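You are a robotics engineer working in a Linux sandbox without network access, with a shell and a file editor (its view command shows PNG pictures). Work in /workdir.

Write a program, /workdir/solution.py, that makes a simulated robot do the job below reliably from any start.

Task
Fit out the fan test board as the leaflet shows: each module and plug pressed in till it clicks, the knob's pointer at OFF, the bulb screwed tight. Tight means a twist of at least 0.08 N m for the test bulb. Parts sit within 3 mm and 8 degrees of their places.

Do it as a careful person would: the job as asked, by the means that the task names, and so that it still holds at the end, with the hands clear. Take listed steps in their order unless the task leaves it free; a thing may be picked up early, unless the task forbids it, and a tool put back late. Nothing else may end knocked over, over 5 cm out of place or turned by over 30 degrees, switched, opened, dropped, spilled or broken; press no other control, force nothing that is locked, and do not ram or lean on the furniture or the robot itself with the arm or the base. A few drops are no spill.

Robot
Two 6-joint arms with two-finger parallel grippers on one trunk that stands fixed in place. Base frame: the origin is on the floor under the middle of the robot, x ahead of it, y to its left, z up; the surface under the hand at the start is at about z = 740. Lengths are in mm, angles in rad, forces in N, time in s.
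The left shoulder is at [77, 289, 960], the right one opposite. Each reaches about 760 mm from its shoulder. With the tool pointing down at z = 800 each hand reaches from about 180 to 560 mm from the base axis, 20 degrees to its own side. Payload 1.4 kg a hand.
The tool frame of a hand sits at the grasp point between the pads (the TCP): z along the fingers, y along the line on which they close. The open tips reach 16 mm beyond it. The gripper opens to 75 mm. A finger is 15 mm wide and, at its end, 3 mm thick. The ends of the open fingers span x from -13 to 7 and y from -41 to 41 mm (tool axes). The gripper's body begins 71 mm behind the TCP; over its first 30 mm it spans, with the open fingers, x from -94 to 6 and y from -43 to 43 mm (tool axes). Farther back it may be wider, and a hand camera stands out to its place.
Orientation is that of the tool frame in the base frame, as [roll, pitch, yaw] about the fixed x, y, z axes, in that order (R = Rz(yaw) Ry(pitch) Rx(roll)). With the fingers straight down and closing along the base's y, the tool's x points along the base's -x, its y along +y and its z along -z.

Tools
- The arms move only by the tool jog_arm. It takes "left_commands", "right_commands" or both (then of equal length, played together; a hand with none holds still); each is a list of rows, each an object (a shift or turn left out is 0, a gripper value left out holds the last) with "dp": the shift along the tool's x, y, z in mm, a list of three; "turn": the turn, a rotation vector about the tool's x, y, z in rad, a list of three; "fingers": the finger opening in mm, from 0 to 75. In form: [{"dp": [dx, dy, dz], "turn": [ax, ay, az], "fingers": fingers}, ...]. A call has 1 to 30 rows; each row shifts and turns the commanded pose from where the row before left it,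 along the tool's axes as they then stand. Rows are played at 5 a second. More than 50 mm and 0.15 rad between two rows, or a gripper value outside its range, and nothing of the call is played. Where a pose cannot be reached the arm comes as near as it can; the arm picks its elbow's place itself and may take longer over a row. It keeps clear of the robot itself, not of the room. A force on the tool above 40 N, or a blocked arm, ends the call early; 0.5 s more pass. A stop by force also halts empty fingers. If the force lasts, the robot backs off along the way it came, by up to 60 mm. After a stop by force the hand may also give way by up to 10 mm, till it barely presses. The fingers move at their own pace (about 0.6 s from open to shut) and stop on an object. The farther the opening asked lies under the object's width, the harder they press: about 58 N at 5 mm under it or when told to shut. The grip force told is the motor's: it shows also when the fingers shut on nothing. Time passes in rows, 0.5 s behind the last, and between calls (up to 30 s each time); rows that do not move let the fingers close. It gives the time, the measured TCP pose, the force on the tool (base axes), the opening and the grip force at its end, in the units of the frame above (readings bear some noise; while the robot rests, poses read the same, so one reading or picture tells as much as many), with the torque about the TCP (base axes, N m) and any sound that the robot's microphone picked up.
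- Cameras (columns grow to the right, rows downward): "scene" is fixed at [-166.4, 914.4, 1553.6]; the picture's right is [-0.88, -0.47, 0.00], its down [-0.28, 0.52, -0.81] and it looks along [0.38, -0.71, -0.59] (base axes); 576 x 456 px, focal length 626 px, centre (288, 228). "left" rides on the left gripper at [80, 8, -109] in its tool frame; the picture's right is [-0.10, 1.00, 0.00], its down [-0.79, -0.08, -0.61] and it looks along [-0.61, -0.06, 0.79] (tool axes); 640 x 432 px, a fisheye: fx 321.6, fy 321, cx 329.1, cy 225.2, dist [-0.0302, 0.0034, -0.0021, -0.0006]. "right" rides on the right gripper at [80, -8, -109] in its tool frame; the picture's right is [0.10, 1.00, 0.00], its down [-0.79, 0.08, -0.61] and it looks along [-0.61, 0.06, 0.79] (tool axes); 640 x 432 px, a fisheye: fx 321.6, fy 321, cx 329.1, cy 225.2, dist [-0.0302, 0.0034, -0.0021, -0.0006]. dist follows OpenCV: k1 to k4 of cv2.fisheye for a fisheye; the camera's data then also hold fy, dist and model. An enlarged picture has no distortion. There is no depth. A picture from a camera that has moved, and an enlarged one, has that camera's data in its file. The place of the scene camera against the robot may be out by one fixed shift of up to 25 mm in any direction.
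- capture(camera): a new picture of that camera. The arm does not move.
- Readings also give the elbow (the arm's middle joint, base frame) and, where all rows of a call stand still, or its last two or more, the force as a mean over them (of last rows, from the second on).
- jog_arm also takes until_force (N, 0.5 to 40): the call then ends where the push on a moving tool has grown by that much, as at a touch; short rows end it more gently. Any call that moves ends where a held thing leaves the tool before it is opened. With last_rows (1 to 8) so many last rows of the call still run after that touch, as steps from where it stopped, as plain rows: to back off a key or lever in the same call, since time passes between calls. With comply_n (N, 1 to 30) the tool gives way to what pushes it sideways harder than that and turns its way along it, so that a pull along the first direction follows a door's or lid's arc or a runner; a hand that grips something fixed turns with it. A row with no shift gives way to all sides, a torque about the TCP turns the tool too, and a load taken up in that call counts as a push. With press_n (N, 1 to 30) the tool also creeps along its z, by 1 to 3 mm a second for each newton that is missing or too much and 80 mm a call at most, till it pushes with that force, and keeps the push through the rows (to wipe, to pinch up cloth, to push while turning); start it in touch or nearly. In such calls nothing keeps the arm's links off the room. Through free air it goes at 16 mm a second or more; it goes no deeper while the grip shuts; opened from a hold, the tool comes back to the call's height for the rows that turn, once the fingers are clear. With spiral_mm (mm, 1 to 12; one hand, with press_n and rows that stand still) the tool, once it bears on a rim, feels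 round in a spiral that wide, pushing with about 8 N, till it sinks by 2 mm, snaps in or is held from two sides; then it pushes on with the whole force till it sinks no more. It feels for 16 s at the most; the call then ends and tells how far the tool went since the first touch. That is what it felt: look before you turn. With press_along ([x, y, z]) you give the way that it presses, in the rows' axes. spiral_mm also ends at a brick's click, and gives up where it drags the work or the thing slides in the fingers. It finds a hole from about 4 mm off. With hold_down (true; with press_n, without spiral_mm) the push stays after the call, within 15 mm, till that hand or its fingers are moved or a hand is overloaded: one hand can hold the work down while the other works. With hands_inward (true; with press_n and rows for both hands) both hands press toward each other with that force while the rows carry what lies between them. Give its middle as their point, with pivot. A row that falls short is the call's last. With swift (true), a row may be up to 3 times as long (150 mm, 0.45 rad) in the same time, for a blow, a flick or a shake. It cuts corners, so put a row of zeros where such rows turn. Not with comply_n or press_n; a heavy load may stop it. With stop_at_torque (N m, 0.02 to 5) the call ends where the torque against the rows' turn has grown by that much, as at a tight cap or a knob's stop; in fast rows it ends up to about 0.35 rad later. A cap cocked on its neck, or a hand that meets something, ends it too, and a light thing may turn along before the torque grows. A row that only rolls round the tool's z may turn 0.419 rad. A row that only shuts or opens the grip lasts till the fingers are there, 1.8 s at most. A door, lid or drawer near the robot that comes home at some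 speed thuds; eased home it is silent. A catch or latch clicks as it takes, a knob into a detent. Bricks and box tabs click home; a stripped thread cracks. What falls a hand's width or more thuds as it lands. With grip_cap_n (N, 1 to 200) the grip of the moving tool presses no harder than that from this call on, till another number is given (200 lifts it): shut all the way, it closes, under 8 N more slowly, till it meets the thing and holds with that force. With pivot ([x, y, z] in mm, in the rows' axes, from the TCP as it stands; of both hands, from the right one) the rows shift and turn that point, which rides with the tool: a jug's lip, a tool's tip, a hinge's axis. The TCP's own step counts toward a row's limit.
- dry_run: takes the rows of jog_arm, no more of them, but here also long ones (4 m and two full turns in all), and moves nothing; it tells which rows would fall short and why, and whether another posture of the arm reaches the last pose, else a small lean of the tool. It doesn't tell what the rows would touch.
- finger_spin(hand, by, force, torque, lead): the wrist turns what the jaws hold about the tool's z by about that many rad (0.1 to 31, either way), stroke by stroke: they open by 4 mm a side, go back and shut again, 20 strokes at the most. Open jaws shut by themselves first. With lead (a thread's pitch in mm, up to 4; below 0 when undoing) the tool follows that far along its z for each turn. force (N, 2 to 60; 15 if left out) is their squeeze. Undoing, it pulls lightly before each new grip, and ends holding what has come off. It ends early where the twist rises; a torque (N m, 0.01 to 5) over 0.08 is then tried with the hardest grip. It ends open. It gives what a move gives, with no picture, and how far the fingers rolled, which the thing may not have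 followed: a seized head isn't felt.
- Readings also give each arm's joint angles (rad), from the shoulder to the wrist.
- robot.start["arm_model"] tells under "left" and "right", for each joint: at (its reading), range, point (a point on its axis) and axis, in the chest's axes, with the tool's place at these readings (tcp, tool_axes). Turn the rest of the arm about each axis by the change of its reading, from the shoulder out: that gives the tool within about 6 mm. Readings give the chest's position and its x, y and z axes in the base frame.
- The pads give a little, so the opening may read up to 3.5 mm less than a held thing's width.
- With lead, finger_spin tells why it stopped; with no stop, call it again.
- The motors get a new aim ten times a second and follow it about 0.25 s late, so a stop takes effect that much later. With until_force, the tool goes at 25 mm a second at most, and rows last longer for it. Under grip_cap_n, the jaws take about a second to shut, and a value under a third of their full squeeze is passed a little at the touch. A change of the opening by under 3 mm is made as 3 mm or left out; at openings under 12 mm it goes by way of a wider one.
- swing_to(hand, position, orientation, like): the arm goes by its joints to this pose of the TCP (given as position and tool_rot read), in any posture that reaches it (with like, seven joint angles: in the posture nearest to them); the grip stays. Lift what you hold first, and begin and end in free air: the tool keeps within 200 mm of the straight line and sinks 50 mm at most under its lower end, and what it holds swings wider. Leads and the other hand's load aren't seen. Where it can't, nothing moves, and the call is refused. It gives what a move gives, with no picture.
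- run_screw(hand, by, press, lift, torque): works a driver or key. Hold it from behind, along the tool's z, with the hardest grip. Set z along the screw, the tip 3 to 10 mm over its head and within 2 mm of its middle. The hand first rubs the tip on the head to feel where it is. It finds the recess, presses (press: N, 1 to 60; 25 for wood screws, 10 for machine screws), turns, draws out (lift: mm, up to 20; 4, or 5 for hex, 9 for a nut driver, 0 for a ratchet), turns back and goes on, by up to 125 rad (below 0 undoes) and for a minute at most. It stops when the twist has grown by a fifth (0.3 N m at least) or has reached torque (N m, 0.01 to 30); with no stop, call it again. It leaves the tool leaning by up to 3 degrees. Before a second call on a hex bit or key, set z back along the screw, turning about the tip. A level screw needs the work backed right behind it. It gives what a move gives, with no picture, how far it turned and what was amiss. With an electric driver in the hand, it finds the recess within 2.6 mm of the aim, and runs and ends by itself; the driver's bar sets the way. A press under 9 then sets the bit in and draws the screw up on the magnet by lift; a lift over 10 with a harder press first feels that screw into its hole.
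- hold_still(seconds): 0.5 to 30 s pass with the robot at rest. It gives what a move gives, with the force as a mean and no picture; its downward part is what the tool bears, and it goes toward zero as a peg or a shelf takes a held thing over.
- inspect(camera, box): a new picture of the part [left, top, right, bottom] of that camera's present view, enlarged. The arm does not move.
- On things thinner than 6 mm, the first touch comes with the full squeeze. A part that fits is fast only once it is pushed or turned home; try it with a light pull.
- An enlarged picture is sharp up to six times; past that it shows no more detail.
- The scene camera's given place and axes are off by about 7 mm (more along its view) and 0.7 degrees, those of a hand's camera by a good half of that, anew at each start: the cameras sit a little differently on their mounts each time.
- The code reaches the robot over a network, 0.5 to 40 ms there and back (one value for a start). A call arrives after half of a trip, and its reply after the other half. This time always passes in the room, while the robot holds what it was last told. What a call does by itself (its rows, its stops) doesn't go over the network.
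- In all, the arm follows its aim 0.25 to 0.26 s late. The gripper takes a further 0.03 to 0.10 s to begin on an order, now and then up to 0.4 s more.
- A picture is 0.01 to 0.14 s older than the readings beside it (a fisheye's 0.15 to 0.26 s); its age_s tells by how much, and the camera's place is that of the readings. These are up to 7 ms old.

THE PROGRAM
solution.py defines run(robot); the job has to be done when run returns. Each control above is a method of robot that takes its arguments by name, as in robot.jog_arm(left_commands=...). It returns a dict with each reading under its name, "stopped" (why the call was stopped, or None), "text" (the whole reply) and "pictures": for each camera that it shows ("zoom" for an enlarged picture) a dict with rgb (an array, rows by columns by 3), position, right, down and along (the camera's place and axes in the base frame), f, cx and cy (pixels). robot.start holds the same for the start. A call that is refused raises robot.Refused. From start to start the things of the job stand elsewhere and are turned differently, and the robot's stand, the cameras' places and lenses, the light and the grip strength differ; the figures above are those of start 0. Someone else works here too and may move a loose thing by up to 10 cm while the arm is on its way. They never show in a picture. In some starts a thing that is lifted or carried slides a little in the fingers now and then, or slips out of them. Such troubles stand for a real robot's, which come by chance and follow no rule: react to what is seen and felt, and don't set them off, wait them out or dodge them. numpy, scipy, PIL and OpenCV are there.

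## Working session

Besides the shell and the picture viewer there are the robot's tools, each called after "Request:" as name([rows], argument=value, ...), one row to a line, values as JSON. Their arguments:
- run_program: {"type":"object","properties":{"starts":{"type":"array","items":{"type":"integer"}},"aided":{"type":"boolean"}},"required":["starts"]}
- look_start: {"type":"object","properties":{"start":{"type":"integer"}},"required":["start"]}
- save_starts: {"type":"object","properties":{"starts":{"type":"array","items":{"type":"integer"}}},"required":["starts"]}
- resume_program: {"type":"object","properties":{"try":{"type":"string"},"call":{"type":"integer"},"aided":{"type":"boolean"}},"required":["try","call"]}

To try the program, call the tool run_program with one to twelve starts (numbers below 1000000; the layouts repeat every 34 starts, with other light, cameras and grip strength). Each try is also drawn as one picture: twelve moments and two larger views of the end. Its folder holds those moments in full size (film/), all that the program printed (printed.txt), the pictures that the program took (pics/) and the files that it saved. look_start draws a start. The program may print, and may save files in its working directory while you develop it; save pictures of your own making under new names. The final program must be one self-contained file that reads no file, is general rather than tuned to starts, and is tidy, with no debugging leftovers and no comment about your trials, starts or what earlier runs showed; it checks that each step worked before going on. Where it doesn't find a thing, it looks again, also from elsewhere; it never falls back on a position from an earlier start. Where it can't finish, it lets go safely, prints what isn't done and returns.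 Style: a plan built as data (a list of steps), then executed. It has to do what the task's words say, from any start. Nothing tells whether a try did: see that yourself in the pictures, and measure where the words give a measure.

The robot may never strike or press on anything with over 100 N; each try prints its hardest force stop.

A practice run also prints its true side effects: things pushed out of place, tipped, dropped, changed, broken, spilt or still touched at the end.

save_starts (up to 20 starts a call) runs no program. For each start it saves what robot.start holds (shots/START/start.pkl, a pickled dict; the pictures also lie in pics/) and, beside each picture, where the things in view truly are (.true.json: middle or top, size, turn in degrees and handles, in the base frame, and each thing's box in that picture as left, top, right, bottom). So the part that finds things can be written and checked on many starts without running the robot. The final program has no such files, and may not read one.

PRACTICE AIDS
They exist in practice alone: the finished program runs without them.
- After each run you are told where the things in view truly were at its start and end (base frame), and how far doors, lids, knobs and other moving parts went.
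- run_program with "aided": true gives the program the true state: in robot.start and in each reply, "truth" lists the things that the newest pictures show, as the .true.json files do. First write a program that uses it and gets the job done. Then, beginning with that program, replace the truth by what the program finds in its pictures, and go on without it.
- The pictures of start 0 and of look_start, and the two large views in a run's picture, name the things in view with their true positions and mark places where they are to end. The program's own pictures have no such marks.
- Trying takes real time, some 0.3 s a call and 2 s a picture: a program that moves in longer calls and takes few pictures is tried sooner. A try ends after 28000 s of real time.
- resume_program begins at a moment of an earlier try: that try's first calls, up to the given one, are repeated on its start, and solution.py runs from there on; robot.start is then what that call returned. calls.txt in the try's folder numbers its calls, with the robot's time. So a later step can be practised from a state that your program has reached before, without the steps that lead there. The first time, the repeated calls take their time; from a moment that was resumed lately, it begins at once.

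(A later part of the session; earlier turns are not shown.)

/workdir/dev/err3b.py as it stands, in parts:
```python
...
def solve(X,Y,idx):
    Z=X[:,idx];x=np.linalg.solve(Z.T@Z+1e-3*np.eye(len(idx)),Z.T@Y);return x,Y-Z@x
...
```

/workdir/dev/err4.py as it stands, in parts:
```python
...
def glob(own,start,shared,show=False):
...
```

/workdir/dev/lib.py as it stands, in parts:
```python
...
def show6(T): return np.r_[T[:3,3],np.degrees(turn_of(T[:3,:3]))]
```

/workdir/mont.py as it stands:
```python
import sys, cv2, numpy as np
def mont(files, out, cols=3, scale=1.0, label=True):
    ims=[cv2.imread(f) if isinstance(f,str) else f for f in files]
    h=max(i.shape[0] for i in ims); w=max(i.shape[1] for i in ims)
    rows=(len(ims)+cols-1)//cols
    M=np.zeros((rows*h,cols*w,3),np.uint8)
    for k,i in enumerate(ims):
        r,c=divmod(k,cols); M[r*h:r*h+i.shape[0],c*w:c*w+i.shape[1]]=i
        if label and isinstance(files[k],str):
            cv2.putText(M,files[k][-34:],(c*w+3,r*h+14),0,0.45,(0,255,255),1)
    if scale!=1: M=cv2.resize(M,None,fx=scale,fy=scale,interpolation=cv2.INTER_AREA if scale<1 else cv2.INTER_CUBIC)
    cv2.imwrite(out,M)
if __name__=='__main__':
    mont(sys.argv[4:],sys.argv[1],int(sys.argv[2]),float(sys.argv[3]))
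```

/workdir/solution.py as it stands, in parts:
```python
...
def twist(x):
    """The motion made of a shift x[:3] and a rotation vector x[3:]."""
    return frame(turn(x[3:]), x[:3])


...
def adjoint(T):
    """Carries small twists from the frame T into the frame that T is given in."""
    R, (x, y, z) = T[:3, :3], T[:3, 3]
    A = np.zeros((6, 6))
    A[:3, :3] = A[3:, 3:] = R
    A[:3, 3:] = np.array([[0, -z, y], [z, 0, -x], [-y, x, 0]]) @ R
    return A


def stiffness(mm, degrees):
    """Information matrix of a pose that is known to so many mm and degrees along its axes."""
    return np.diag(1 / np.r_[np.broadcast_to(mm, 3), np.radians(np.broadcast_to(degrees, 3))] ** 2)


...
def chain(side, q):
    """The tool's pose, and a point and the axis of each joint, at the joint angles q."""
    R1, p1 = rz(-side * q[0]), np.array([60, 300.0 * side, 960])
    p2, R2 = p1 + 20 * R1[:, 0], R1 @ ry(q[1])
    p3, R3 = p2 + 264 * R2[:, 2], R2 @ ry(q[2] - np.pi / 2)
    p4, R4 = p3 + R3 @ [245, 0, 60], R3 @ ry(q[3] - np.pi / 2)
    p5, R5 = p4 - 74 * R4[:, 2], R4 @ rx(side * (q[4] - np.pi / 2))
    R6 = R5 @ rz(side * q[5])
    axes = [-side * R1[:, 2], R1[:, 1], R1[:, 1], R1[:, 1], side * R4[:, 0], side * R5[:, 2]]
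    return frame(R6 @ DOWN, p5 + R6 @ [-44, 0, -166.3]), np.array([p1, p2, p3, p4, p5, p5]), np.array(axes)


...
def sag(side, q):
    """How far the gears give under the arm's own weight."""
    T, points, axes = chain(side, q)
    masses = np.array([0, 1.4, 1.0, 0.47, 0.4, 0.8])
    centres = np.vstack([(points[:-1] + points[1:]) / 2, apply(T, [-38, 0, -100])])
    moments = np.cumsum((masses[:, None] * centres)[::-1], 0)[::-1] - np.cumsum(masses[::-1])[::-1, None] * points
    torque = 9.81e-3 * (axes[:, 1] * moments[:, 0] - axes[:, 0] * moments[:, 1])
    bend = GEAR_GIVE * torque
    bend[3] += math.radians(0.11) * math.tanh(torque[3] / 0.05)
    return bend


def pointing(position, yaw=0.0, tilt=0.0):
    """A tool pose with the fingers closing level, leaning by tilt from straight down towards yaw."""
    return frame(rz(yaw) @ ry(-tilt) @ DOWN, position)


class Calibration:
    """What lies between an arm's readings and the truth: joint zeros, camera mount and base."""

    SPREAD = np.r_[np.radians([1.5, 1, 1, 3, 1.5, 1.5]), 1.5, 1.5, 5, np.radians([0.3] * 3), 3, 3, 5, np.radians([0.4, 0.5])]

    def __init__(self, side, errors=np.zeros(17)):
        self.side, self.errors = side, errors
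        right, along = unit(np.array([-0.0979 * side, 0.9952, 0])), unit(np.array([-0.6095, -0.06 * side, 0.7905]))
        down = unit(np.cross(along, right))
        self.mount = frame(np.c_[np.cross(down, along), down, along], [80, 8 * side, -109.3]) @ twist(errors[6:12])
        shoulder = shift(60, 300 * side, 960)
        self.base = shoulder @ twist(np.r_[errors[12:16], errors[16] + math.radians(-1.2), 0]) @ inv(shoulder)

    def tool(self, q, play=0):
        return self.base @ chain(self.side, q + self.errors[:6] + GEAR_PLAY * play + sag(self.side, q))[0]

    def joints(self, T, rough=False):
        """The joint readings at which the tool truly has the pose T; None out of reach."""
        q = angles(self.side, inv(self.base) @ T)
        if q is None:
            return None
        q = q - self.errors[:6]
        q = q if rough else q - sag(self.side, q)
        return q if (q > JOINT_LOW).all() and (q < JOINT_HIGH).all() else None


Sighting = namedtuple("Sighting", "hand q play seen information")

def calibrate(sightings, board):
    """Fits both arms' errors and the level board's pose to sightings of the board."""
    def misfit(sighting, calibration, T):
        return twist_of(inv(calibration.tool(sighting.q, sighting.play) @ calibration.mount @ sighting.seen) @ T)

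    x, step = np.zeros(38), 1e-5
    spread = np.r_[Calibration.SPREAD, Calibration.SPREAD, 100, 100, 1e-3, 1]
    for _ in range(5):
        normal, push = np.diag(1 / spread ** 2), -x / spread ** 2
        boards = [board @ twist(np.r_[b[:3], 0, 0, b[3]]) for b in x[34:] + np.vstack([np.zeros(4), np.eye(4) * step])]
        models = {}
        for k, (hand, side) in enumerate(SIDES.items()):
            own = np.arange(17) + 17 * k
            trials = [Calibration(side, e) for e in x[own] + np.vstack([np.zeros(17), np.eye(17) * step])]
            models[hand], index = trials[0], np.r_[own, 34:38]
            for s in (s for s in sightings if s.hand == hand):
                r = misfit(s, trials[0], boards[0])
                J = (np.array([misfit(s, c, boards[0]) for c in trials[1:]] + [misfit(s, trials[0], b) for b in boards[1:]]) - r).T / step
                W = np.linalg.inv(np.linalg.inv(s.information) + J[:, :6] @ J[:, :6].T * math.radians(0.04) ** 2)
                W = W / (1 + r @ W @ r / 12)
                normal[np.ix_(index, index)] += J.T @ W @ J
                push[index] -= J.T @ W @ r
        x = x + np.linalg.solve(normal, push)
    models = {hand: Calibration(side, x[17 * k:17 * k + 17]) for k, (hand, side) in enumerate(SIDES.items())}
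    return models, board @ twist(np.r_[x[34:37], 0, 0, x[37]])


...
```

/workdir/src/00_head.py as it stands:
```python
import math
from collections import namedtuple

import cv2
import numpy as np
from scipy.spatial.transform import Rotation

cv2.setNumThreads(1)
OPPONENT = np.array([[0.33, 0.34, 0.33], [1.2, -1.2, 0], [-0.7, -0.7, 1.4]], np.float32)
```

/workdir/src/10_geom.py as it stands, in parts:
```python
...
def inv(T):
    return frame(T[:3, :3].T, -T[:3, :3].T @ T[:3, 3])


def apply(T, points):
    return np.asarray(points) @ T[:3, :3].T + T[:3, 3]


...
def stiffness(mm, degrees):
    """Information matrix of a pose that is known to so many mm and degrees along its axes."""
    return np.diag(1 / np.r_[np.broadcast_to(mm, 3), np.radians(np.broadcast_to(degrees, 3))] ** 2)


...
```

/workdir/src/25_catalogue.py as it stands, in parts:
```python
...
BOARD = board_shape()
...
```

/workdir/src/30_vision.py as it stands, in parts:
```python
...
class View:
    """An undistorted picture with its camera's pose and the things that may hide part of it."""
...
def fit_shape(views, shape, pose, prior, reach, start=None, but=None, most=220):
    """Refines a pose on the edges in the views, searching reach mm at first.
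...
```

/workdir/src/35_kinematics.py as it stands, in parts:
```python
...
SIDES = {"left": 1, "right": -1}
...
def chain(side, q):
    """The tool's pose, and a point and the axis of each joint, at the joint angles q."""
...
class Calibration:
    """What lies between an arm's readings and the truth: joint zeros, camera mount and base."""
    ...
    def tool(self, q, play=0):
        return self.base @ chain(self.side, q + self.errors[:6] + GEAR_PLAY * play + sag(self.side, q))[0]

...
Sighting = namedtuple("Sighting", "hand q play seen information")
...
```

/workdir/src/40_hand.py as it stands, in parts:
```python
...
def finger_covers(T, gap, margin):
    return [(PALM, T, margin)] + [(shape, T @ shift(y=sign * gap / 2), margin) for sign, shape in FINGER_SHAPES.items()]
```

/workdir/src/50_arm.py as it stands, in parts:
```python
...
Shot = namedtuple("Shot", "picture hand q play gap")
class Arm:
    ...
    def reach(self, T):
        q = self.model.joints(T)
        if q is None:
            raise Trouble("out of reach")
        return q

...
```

View /workdir/tmp/o1.png

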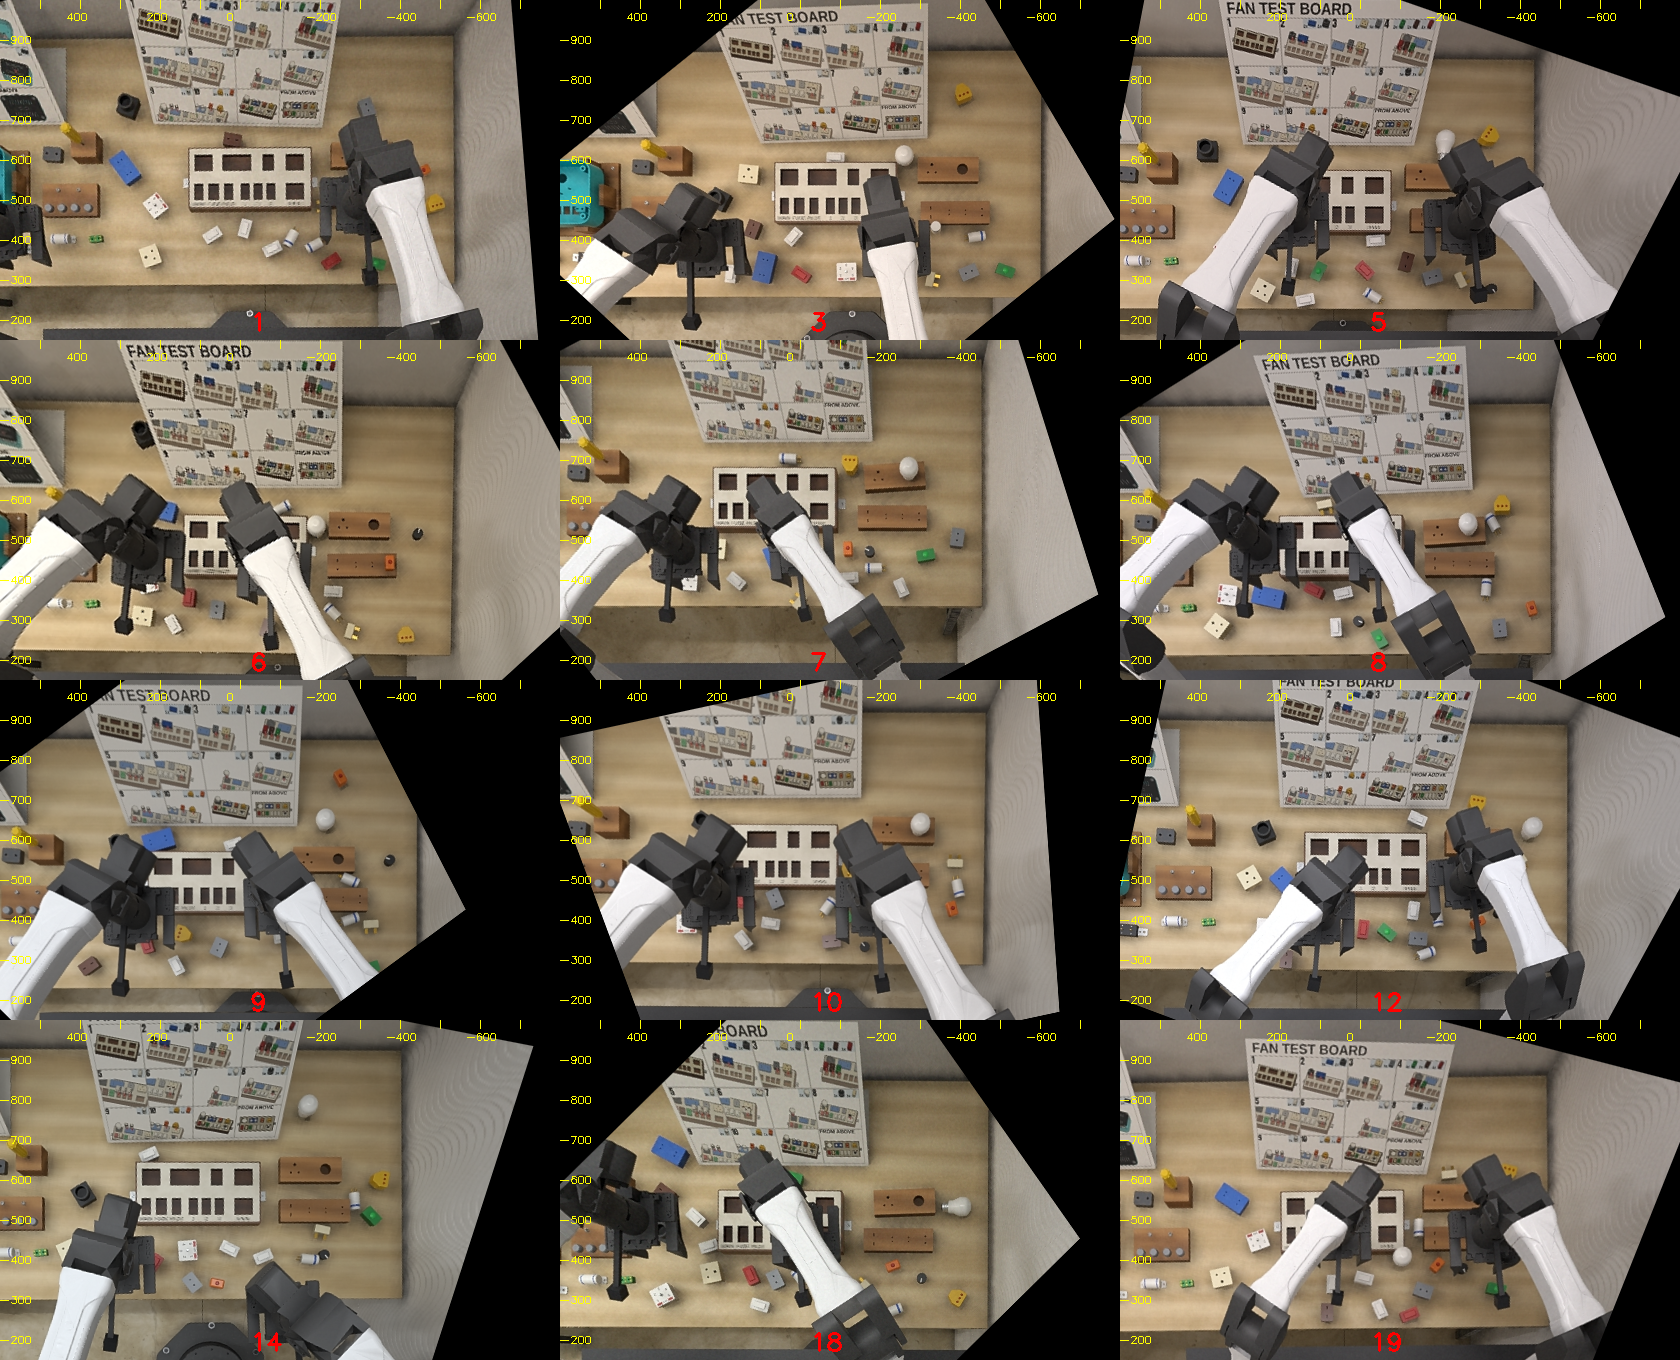

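```bash
cd /workdir; cat >> dev/lib.py <<'E'
def load_shots(run):
    L=pickle.load(open(run+'/log.pkl','rb'));files=sorted(glob.glob(run+'/pics/*_zoom.png'))
    out=[]
    for m,f in zip(L['shots'],files):
        j=json.load(open(f[:-3]+'json'));j['rgb']=np.ascontiguousarray(cv2.imread(f)[...,::-1]);j.update(f=m['f'],cx=m['cx'],cy=m['cy'])
        out.append((Shot(j,m['hand'],m['q'],m['play'],m['gap']),m['tag']))
    return L,out
def mkview(models,s,covers=()):
    T=models[s.hand].tool(s.q,s.play)
    return View(s.picture,T@models[s.hand].mount,[*finger_covers(T,s.gap,1.0),*covers])
E
cat > dev/c2.py <<'E'
from dev.lib import *
for run in ['runs/010_start3','runs/010_start15']:
    L,S=load_shots(run);models={h:Calibration(SIDES[h],L['errors'][h]) for h in SIDES};board=L['board']
    sight=[]
    for s,tag in S:
        if tag!='cal':continue
        v=mkview(models,s);g=fit_shape([v],BOARD,board,stiffness(25,5),4,most=600)
        nom=chain(SIDES[s.hand],s.q)[0]
        r=show6(inv(board)@g.pose)
        cov=np.sqrt(np.diag(np.linalg.inv(g.information)))
        print(s.hand,np.degrees(s.q).round(0),s.play.round(1),round(g.score,2),round(g.shown,2),r,apply(inv(nom),s.picture['position']),cov[:3],np.degrees(cov[3:]))
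        sight.append(Sighting(s.hand,s.q,s.play,inv(v.camera)@g.pose,g.information))
    pickle.dump((sight,board),open('tmp/'+run[5:]+'.pkl','wb'))
E
python3 -m dev.c2
```

```text
left [37. 35. 81. 37. 85. -7.] [-1.  -0.7  1.   1.   1.   1. ] 0.79 0.96 [ 0.38 -0.26  0.49 -0.05 -0.12 -0.04] [  80.13    7.   -108.67] [0.15 0.25 0.23] [0.14 0.1  0.1 ]
left [ 11.   7. 119.  21.  58. -39.] [ 1.  1. -1.  1.  1.  1.] 0.9 1.0 [ 1.15 -0.71 -0.64 -0.08 -0.02 -0.14] [  80.31    7.14 -108.74] [0.63 0.31 0.29] [0.09 0.06 0.08]
left [ 35.  -5. 134.   7.  93.   4.] [-1.  1. -1.  1. -1. -1.] 0.87 1.0 [-0.61  0.14 -0.75  0.01  0.11  0.07] [  80.57    7.13 -109.01] [0.42 0.57 0.32] [0.1  0.08 0.14]
left [ 56.  13. 113.  26. 125.  46.] [-1. -1.  1. -1. -1. -1.] 0.81 1.0 [-1.02  1.44  0.43  0.08  0.06  0.23] [  80.82    7.1  -109.12] [0.13 0.48 0.21] [0.11 0.08 0.16]
left [ 60.  51.  51.  78. 134.  90.] [-1.  -0.7  1.  -1.  -1.  -1. ] 0.81 0.97 [ 0.65 -0.6  -0.34  0.02 -0.01 -0.08] [  81.11    7.45 -109.53] [0.1  0.34 0.17] [0.1  0.07 0.11]
left [  8.  47.  52.  77.  60. 100.] [-1.   0.8 -1.   0.7  1.  -1. ] 0.84 0.67 [-0.08  0.12  0.02 -0.   -0.11  0.04] [  80.4     8.24 -108.95] [0.13 0.07 0.25] [0.23 0.17 0.06]
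left [ 28.  45.  43.  81.  82. -31.] [-0.9  1.  -0.4 -1.  -1.   1. ] 0.89 0.84 [-0.24  1.4   1.   -0.   -0.15  0.13] [  79.96    7.   -108.85] [0.27 0.15 0.32] [0.18 0.11 0.06]
left [  2.  41.  70.  67.  45. -85.] [-1.  1. -1.  1.  1.  1.] 0.87 1.0 [ 0.23  0.3  -0.2   0.09 -0.02 -0.01] [  79.83    7.38 -108.6 ] [0.39 0.07 0.14] [0.08 0.04 0.04]
left [ 55.  45.  53.  79. 119. -96.] [ 1. -1.  1. -1. -1.  1.] 0.86 1.0 [-0.17 -0.46  0.05 -0.17  0.07 -0.05] [  79.25    8.26 -109.09] [0.11 0.13 0.31] [0.26 0.16 0.07]
right [23. 36. 72. 59. 87. -7.] [-0.9 -0.9  1.   1.   1.  -1. ] 0.81 0.92 [ 2.16  1.82  0.66 -0.11 -0.01 -0.44] [  80.75   -6.94 -109.54] [0.1  0.18 0.23] [0.18 0.12 0.08]
right [ -6.   8. 118.  34.  50. -58.] [ 1.  1. -1.  1.  1.  1.] 0.94 0.96 [-0.19  0.12 -0.02  0.05 -0.01  0.1 ] [  79.75   -6.8  -109.57] [0.47 0.27 0.25] [0.09 0.07 0.08]
right [  -9.   45.   63.   83.   46. -103.] [ 1. -1.  1. -1.  1.  1.] 0.86 0.92 [-0.15 -0.02  0.04  0.02  0.03 -0.  ] [  79.78   -6.81 -108.83] [0.37 0.06 0.17] [0.08 0.05 0.04]
right [  45.   28.   98.   46.  118. -107.] [-1.  1. -1.  1. -1.  1.] 0.85 1.0 [ 2.59  0.59  0.15 -0.29 -0.02 -0.31] [  79.23   -7.73 -109.92] [0.13 0.12 0.24] [0.26 0.15 0.07]
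right [ 51.  58.  46.  80. 118. -83.] [-0.9 -1.   1.  -1.  -1.  -1. ] 0.87 0.99 [-0.51 -0.51 -0.17 -0.06 -0.01 -0.01] [  79.22   -7.44 -110.46] [0.12 0.12 0.27] [0.24 0.13 0.06]
right [ 32. -15. 142.  10. 102.  12.] [ 1.  1. -1.  1.  1. -1.] 0.89 1.0 [-0.05 -0.05 -0.07  0.02 -0.04 -0.01] [  80.52   -6.97 -110.13] [0.13 0.42 0.19] [0.1  0.08 0.13]
right [ 52.  10. 115.  34. 129.  59.] [-1. -1.  1. -1. -1. -1.] 0.87 1.0 [ 0.47  0.37  0.34  0.01  0.09 -0.04] [  80.69   -7.38 -110.15] [0.12 0.43 0.19] [0.11 0.08 0.15]
right [ 53.  48.  57.  84. 133. 102.] [-1. -1.  1. -1. -1. -1.] 0.9 1.0 [-0.15 -0.23 -0.18 -0.06 -0.05 -0.05] [  80.58   -8.25 -110.3 ] [0.19 0.39 0.24] [0.11 0.09 0.12]
right [ -2.  32.  92.  49.  61. 106.] [ 0.9  1.  -1.   1.   1.  -1. ] 0.78 0.61 [-1.92 -0.7  -0.15 -0.15 -0.03  0.31] [  80.2    -8.58 -109.34] [0.09 0.08 0.24] [0.27 0.2  0.05]
left [27. 39. 74. 39. 88. -2.] [ 1. -1.  1.  1.  1.  1.] 0.84 0.99 [-0.42 -0.2   0.28  0.02  0.06  0.01] [  80.81    7.03 -109.22] [0.09 0.22 0.2 ] [0.13 0.1  0.09]
left [ 38.  10. 117.  16. 115.  29.] [-1.   0.9 -1.   1.  -1.  -1. ] 0.85 1.0 [-0.24 -0.31 -0.15  0.    0.17  0.14] [  81.05    7.78 -109.37] [0.12 0.41 0.2 ] [0.11 0.08 0.14]
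left [ 47.  40.  72.  57. 133.  72.] [-1.  -0.6 -1.  -1.  -1.  -1. ] 0.83 1.0 [-0.5   0.13 -0.39 -0.08  0.03  0.16] [  80.96    8.22 -109.3 ] [0.1  0.31 0.16] [0.09 0.07 0.11]
left [ -1.  49.  48.  77.  61. 106.] [-1.  -1.   0.9 -1.   1.  -1. ] 0.86 0.75 [-0.73  0.58 -0.03  0.04 -0.09  0.17] [  79.93    8.72 -109.08] [0.1  0.07 0.26] [0.24 0.17 0.06]
left [  4.  10. 117.  16.  63. -31.] [-1.  1. -1.  1. -1.  1.] 0.92 1.0 [ 0.34  0.44  0.27  0.06 -0.11 -0.1 ] [  80.82    7.02 -109.37] [0.55 0.44 0.32] [0.09 0.07 0.11]
left [ -6.  41.  70.  61.  46. -76.] [ 1. -1.  1. -1.  1.  1.] 0.89 0.99 [ 1.02  0.04 -0.44  0.1  -0.01 -0.1 ] [  80.61    6.69 -108.74] [0.42 0.1  0.17] [0.08 0.04 0.05]
left [ 18.  55.  43.  66.  65. -53.] [ 1. -1.  1. -1. -1. -1.] 0.88 0.92 [ 1.76 -1.49 -0.66 -0.12 -0.14 -0.14] [  80.28    7.27 -109.02] [0.12 0.07 0.14] [0.11 0.06 0.04]
left [ 41.  61.  40.  77. 119. -95.] [ 1.  -0.9  1.  -1.  -1.   1. ] 0.89 0.86 [ 1.32 -0.69  0.05 -0.19 -0.01 -0.13] [  79.31    7.39 -109.38] [0.14 0.14 0.31] [0.4  0.18 0.07]
left [  39.   43.   74.   53.  117. -113.] [ 0.9  1.  -1.   1.   1.   1. ] 0.89 0.97 [-0.3   0.63  0.59 -0.14  0.18  0.  ] [  79.28    7.78 -109.07] [0.14 0.13 0.28] [0.31 0.16 0.07]
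right [34. 32. 73. 47. 91.  4.] [ 1. -1.  1.  1. -1. -1.] 0.82 1.0 [-0.05 -0.55  0.53 -0.13 -0.06 -0.  ] [  79.93   -6.66 -109.6 ] [0.1  0.24 0.24] [0.13 0.11 0.09]
right [ 14.  11. 117.  13.  69. -23.] [ 1.   1.  -0.6  1.   1.   1. ] 0.91 1.0 [-2.51 -1.11  0.46  0.    0.02  0.3 ] [  79.71   -6.77 -109.29] [0.48 0.38 0.28] [0.09 0.07 0.1 ]
right [ 37.   9. 119.  10. 104.  16.] [-1.  1. -1.  1. -1. -1.] 0.86 1.0 [ 3.12  2.27  0.4   0.02 -0.05 -0.43] [  79.9    -6.67 -109.5 ] [0.16 0.41 0.21] [0.09 0.08 0.13]
right [ 51.  32.  85.  41. 129.  57.] [-1.  -0.5  1.  -1.  -1.  -1. ] 0.85 1.0 [ 2.26  1.44 -0.36 -0.   -0.02 -0.29] [  80.16   -6.89 -110.1 ] [0.11 0.37 0.18] [0.11 0.08 0.14]
right [ 52.  55.  43.  75. 133.  80.] [-1. -1.  1. -1. -1. -1.] 0.89 0.98 [-0.22 -0.5  -0.42 -0.   -0.03  0.06] [  80.45   -6.95 -110.15] [0.09 0.3  0.17] [0.1  0.07 0.1 ]
right [  6.  48.  51.  71.  62. 114.] [-1.  1. -1.  1.  1. -1.] 0.83 0.75 [ 1.34  2.02  0.37  0.22  0.04 -0.26] [  80.86   -8.37 -109.22] [0.11 0.08 0.25] [0.26 0.16 0.05]
right [ 17.  53.  46.  64.  64. -54.] [-1.  -0.9  1.   1.  -1.   1. ] 0.87 0.94 [-0.3  -0.63 -0.3  -0.05  0.15  0.01] [  79.01   -7.12 -108.96] [0.2  0.07 0.15] [0.11 0.06 0.04]
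right [  2.  37.  76.  52.  48. -67.] [-1.  1. -1.  1.  1.  1.] 0.89 0.99 [-0.48  0.17 -0.41  0.07 -0.    0.  ] [  79.43   -7.21 -108.8 ] [0.37 0.09 0.16] [0.07 0.04 0.04]
right [  45.   53.   55.   64.  118. -107.] [ 1.  -0.8  1.  -1.  -1.   1. ] 0.87 0.99 [-0.96 -0.22  0.27 -0.15 -0.09  0.15] [  79.49   -8.37 -109.76] [0.14 0.12 0.23] [0.29 0.15 0.06]
```

```bash
cd /workdir; git init -q 2>/dev/null; printf 'runs\nshots\ntmp\npics\n__pycache__\nstart0\n' > .gitignore; git add -A >/dev/null 2>&1; git commit -qm "survey state" 2>&1 | tail -1; which git
cat > src/10_geom.py <<'E'
# ---------------------------------------------------------------- rigid motions, one or many at a time

def norm(v):
    return np.sqrt(np.square(v).sum(-1))


def unit(v):
    return v / np.maximum(norm(v)[..., None], 1e-12)


def about(axis, angle):
    R, i, j = np.zeros(np.shape(angle) + (3, 3)), (axis + 1) % 3, (axis + 2) % 3
    R[..., axis, axis] = 1
    R[..., i, i] = R[..., j, j] = np.cos(angle)
    R[..., j, i] = np.sin(angle)
    R[..., i, j] = -R[..., j, i]
    return R


rx, ry, rz = (partial(about, axis) for axis in range(3))


def frame(R=np.eye(3), p=(0, 0, 0)):
    T = np.zeros(np.broadcast_shapes(np.shape(R)[:-2], np.shape(p)[:-1]) + (4, 4))
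    T[..., :3, :3], T[..., :3, 3], T[..., 3, 3] = R, p, 1
    return T


def shift(x=0, y=0, z=0):
    return frame(p=np.stack(np.broadcast_arrays(x, y, z), -1))


def inv(T):
    R = T[..., :3, :3].swapaxes(-1, -2)
    return frame(R, -(R @ T[..., :3, 3:])[..., 0])


def apply(T, points):
    return np.asarray(points) @ T[..., :3, :3].swapaxes(-1, -2) + (T[..., :3, 3] if np.ndim(points) == 1 else T[..., None, :3, 3])


def turn(vector):
    return Rotation.from_rotvec(np.array(vector, float)).as_matrix()


def turn_of(R):
    return Rotation.from_matrix(np.array(R)).as_rotvec()


def twist(x):
    """The motion made of a shift x[:3] and a rotation vector x[3:]."""
    return frame(turn(x[..., 3:]), x[..., :3])


def twist_of(T):
    return np.concatenate([T[..., :3, 3], turn_of(T[..., :3, :3])], -1)


def offset(now, goal):
    """The shift and the turn, along the base's axes, from one pose to another."""
    return np.r_[goal[:3, 3] - now[:3, 3], turn_of(goal[:3, :3] @ now[:3, :3].T)]


def between(start, goal, shares):
    step = np.multiply.outer(shares, offset(start, goal))
    return frame(turn(step[..., 3:]) @ start[:3, :3], start[:3, 3] + step[..., :3])


def adjoint(T):
    """Carries small twists from the frame T into the frame that T is given in."""
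    R, (x, y, z) = T[:3, :3], T[:3, 3]
    A = np.zeros((6, 6))
    A[:3, :3] = A[3:, 3:] = R
    A[:3, 3:] = np.array([[0, -z, y], [z, 0, -x], [-y, x, 0]]) @ R
    return A


def stiffness(mm, degrees):
    """Information matrix of a pose that is known to so many mm and degrees along its axes."""
    return np.diag(1 / np.r_[np.broadcast_to(mm, 3), np.radians(np.broadcast_to(degrees, 3))] ** 2)


def wrap(a):
    return (a + np.pi) % (2 * np.pi) - np.pi


def heading(v):
    return np.arctan2(v[..., 1], v[..., 0])


def grid(*axes):
    return np.stack(np.meshgrid(*axes, indexing="ij"), -1).reshape(-1, len(axes)).astype(float)


E
sed -i 's/^from collections import namedtuple/from collections import namedtuple\nfrom functools import partial/' src/00_head.py
cat > src/35_kinematics.py <<'E'
# ---------------------------------------------------------------- the arms' geometry

SIDES = {"left": 1, "right": -1}
DOWN = np.diag([-1.0, 1.0, -1.0])
JOINT_LOW = np.array([-2.5, -1.45, 0.5, -1.49, 0.1, -2.01])
JOINT_HIGH = np.array([2.9, 1.98, 2.95, 1.49, 3.04, 2.01])
FOREARM, FOREARM_RISE = math.hypot(245, 60), math.atan2(60, 245)
GEAR_PLAY = np.radians([0.17, 0.07, 0.03, 0.06, 0.12, 0.07])
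GEAR_GIVE = np.radians([0, 0.05, 0, 0.31, 0.88, 0])


def chain(side, q):
    """The tool's pose, and a point and the axis of each joint, at the joint angles q."""
    R1 = rz(-side * q[..., 0])
    R2, R3, R4 = (R1 @ ry(q[..., 1:k + 2].sum(-1) - k * np.pi / 2) for k in range(3))
    R6 = R4 @ rx(side * (q[..., 4] - np.pi / 2)) @ rz(side * q[..., 5])
    p1 = np.broadcast_to([60, 300.0 * side, 960], R1.shape[:-1])
    p2 = p1 + 20 * R1[..., 0]
    p3 = p2 + 264 * R2[..., 2]
    p4 = p3 + R3 @ [245, 0, 60]
    p5 = p4 - 74 * R4[..., 2]
    axes = [-side * R1[..., 2], R1[..., 1], R1[..., 1], R1[..., 1], side * R4[..., 0], side * R6[..., 2]]
    return frame(R6 @ DOWN, p5 + R6 @ [-44, 0, -166.3]), np.stack([p1, p2, p3, p4, p5, p5], -2), np.stack(axes, -2)


def angles(side, T):
    """The joint angles, elbow up, that give the tool's pose T; NaN beyond the arm's length."""
    wrist = apply(T, [-44, 0, -166.3]) - [60, 300.0 * side, 960]
    bearing = heading(wrist)
    R = rz(-bearing) @ T[..., :3, :3] @ DOWN
    pitch, roll = np.arctan2(R[..., 0, 2], R[..., 2, 2]), -np.arcsin(np.clip(R[..., 1, 2], -1, 1))
    spin = heading((rx(-roll) @ ry(-pitch) @ R)[..., 0])
    out, up = norm(wrist[..., :2]) - 20 + 74 * np.sin(pitch), wrist[..., 2] + 74 * np.cos(pitch)
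    cosine = (out * out + up * up - 264 ** 2 - FOREARM ** 2) / (2 * 264 * FOREARM)
    bend = np.arccos(np.where(abs(cosine) < 1, cosine, np.nan))
    shoulder = np.arctan2(out, up) - np.arctan2(FOREARM * np.sin(bend), 264 + FOREARM * cosine)
    elbow = bend + FOREARM_RISE
    return np.stack([-side * bearing, shoulder, elbow, wrap(pitch - shoulder - elbow + np.pi), side * roll + np.pi / 2, side * spin], -1)


def jacobian(side, q, point=(0, 0, 0)):
    """How a point of the tool's frame shifts, and the tool turns, with each joint."""
    T, points, axes = chain(side, q)
    return np.concatenate([np.cross(axes, apply(T, point)[..., None, :] - points), axes], -1).swapaxes(-1, -2)


def sag(side, q):
    """How far the gears give under the arm's own weight."""
    T, points, axes = chain(side, q)
    weights = np.triu(np.tile([0, 1.4, 1.0, 0.47, 0.4, 0.8], (6, 1))) * 9.81e-3
    centres = np.concatenate([(points[..., :-1, :] + points[..., 1:, :]) / 2, apply(T, [[-38, 0, -100]])], -2)
    moments = weights @ centres - weights.sum(1)[:, None] * points
    torque = axes[..., 1] * moments[..., 0] - axes[..., 0] * moments[..., 1]
    return GEAR_GIVE * torque + np.radians([0, 0, 0, 0.11, 0, 0]) * np.tanh(torque / 0.05)


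def pointing(position, yaw=0.0, tilt=0.0):
    """A tool pose with the fingers closing level, leaning by tilt from straight down towards yaw."""
    return frame(rz(yaw) @ ry(-tilt) @ DOWN, position)


class Calibration:
    """What lies between an arm's readings and the truth: joint zeros, camera mount and base."""

    SPREAD = np.r_[np.radians([1.5, 1, 1, 3, 1.5, 1.5]), 1.5, 1.5, 5, np.radians([0.3] * 3), 3, 3, 5, np.radians([0.4, 0.5])]

    def __init__(self, side, errors=np.zeros(17)):
        self.side, self.errors = side, errors
        right, along = unit(np.array([-0.0979 * side, 0.9952, 0])), unit(np.array([-0.6095, -0.06 * side, 0.7905]))
        down = unit(np.cross(along, right))
        self.mount = frame(np.c_[np.cross(down, along), down, along], [80, 8 * side, -109.3]) @ twist(errors[6:12])
        shoulder = shift(60, 300 * side, 960)
        self.base = shoulder @ twist(np.r_[errors[12:16], errors[16] + math.radians(-1.2), 0]) @ inv(shoulder)

    def tool(self, q, play=0):
        return self.base @ chain(self.side, q + self.errors[:6] + GEAR_PLAY * play + sag(self.side, q))[0]

    def joints(self, T):
        """The joint readings at which the tool truly has the pose T; NaN out of reach."""
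        q = angles(self.side, inv(self.base) @ T) - self.errors[:6]
        q = q - sag(self.side, q)
        return np.where(((q > JOINT_LOW) & (q < JOINT_HIGH)).all(-1, keepdims=True), q, np.nan)


Sighting = namedtuple("Sighting", "hand q play seen information")


def calibrate(sightings, board):
    """Fits both arms' errors and the level board's pose to sightings of the board."""
    def misfit(hand, errors, moved):
        model = Calibration(SIDES[hand], errors)
        q, play, seen = (np.array([s[k] for s in sightings if s.hand == hand]) for k in (1, 2, 3))
        return twist_of(inv(model.tool(q, play) @ model.mount @ seen) @ board @ frame(rz(moved[3]), moved[:3]))

    x, step, slop = np.zeros(38), 1e-5, np.radians([0.08, 0.04, 0.04, 0.04, 0.05, 0.05])
    spread = np.r_[Calibration.SPREAD, Calibration.SPREAD, 100, 100, 1e-3, 1]
    for _ in range(5):
        normal, push = np.diag(1 / spread ** 2), -x / spread ** 2
        for k, hand in enumerate(SIDES):
            index = np.r_[np.arange(17) + 17 * k, 34:38]
            r = np.stack([misfit(hand, y[:17], y[17:]) for y in x[index] + np.vstack([np.zeros(21), np.eye(21) * step])], -1)
            for s, off, J in zip([s for s in sightings if s.hand == hand], r[..., 0], (r[..., 1:] - r[..., :1]) / step):
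                W = np.linalg.inv(np.linalg.inv(s.information) + J[:, :6] * slop ** 2 @ J[:, :6].T)
                W = W / (1 + off @ W @ off / 12)
                normal[np.ix_(index, index)] += J.T @ W @ J
                push[index] -= J.T @ W @ off
        x = x + np.linalg.solve(normal, push)
    models = {hand: Calibration(side, x[17 * k:17 * k + 17]) for k, (hand, side) in enumerate(SIDES.items())}
    return models, board @ frame(rz(x[37]), x[34:37])


E
python3 - <<'E'
from dev.lib import *
q=np.random.default_rng(0).uniform(JOINT_LOW*.5,JOINT_HIGH*.5+.3,(5,6));q[:,2]+=.5
T=chain(1,q)[0];print(abs(angles(1,T)-q).max(),chain(-1,q[0])[0].shape,jacobian(1,q).shape,sag(1,q).shape)
for f,n in [(lambda:chain(1,q[0]),'chain'),(lambda:twist(np.ones(6)),'twist'),(lambda:twist_of(T[0]),'twist_of'),(lambda:inv(T[0]),'inv'),(lambda:Calibration(1).joints(T),'joints')]:
    t=time.time()
    for _ in range(200):f()
    print(n,(time.time()-t)*5,'ms')
for r in ['010_start3','010_start15']:
    class S(Sighting):pass
    import __main__
    sight,board=pickle.load(open('tmp/'+r+'.pkl','rb'))
    t=time.time();m,b=calibrate(sight,board);print(time.time()-t,show6(b))
    for h in m:
        e=m[h].errors;print(h,np.degrees(e[:6]),e[6:9],np.degrees(e[9:12]),e[12:15],np.degrees(e[15:]))
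E
```

```text
bash: line 81: git: command not found
2.9976021664879227e-15 (4, 4) (5, 6, 6) (5, 6)
chain 0.0531315803527832 ms
twist 0.00794529914855957 ms
twist_of 0.03072500228881836 ms
inv 0.0047457218170166016 ms
joints 0.27451515197753906 ms
0.08424592018127441 [530.69 -86.92 780.    -0.    -0.   -91.57]
left [ 0.96  0.23 -0.39 -3.18 -1.72  3.22] [ 0.29 -1.29  7.41] [ 0.31  0.04 -0.17] [-0.72  0.2  -3.58] [ 0.31 -0.22]
right [-1.04  0.55 -0.14  0.78  1.64 -1.01] [-0.13  0.76 -1.76] [ 0.03 -0.06 -0.08] [ 0.72 -0.2  -4.89] [ 0.08 -0.28]
0.08368945121765137 [577.85  27.86 780.    -0.    -0.   -90.15]
left [ 0.33 -0.26  0.04 -0.68  0.49  1.83] [-1.56  0.42 -8.67] [ 0.19 -0.22 -0.09] [-0.5   1.44 -3.04] [-0.01  0.47]
right [-0.93  0.39  0.37 -0.38 -2.96 -1.02] [-0.36  2.63 -1.22] [-0.27 -0.27 -0.23] [ 0.5  -1.44 -2.18] [-0.12 -0.34]which: no git in (/usr/local/sbin:/usr/local/bin:/usr/sbin:/usr/bin:/sbin:/bin)
```

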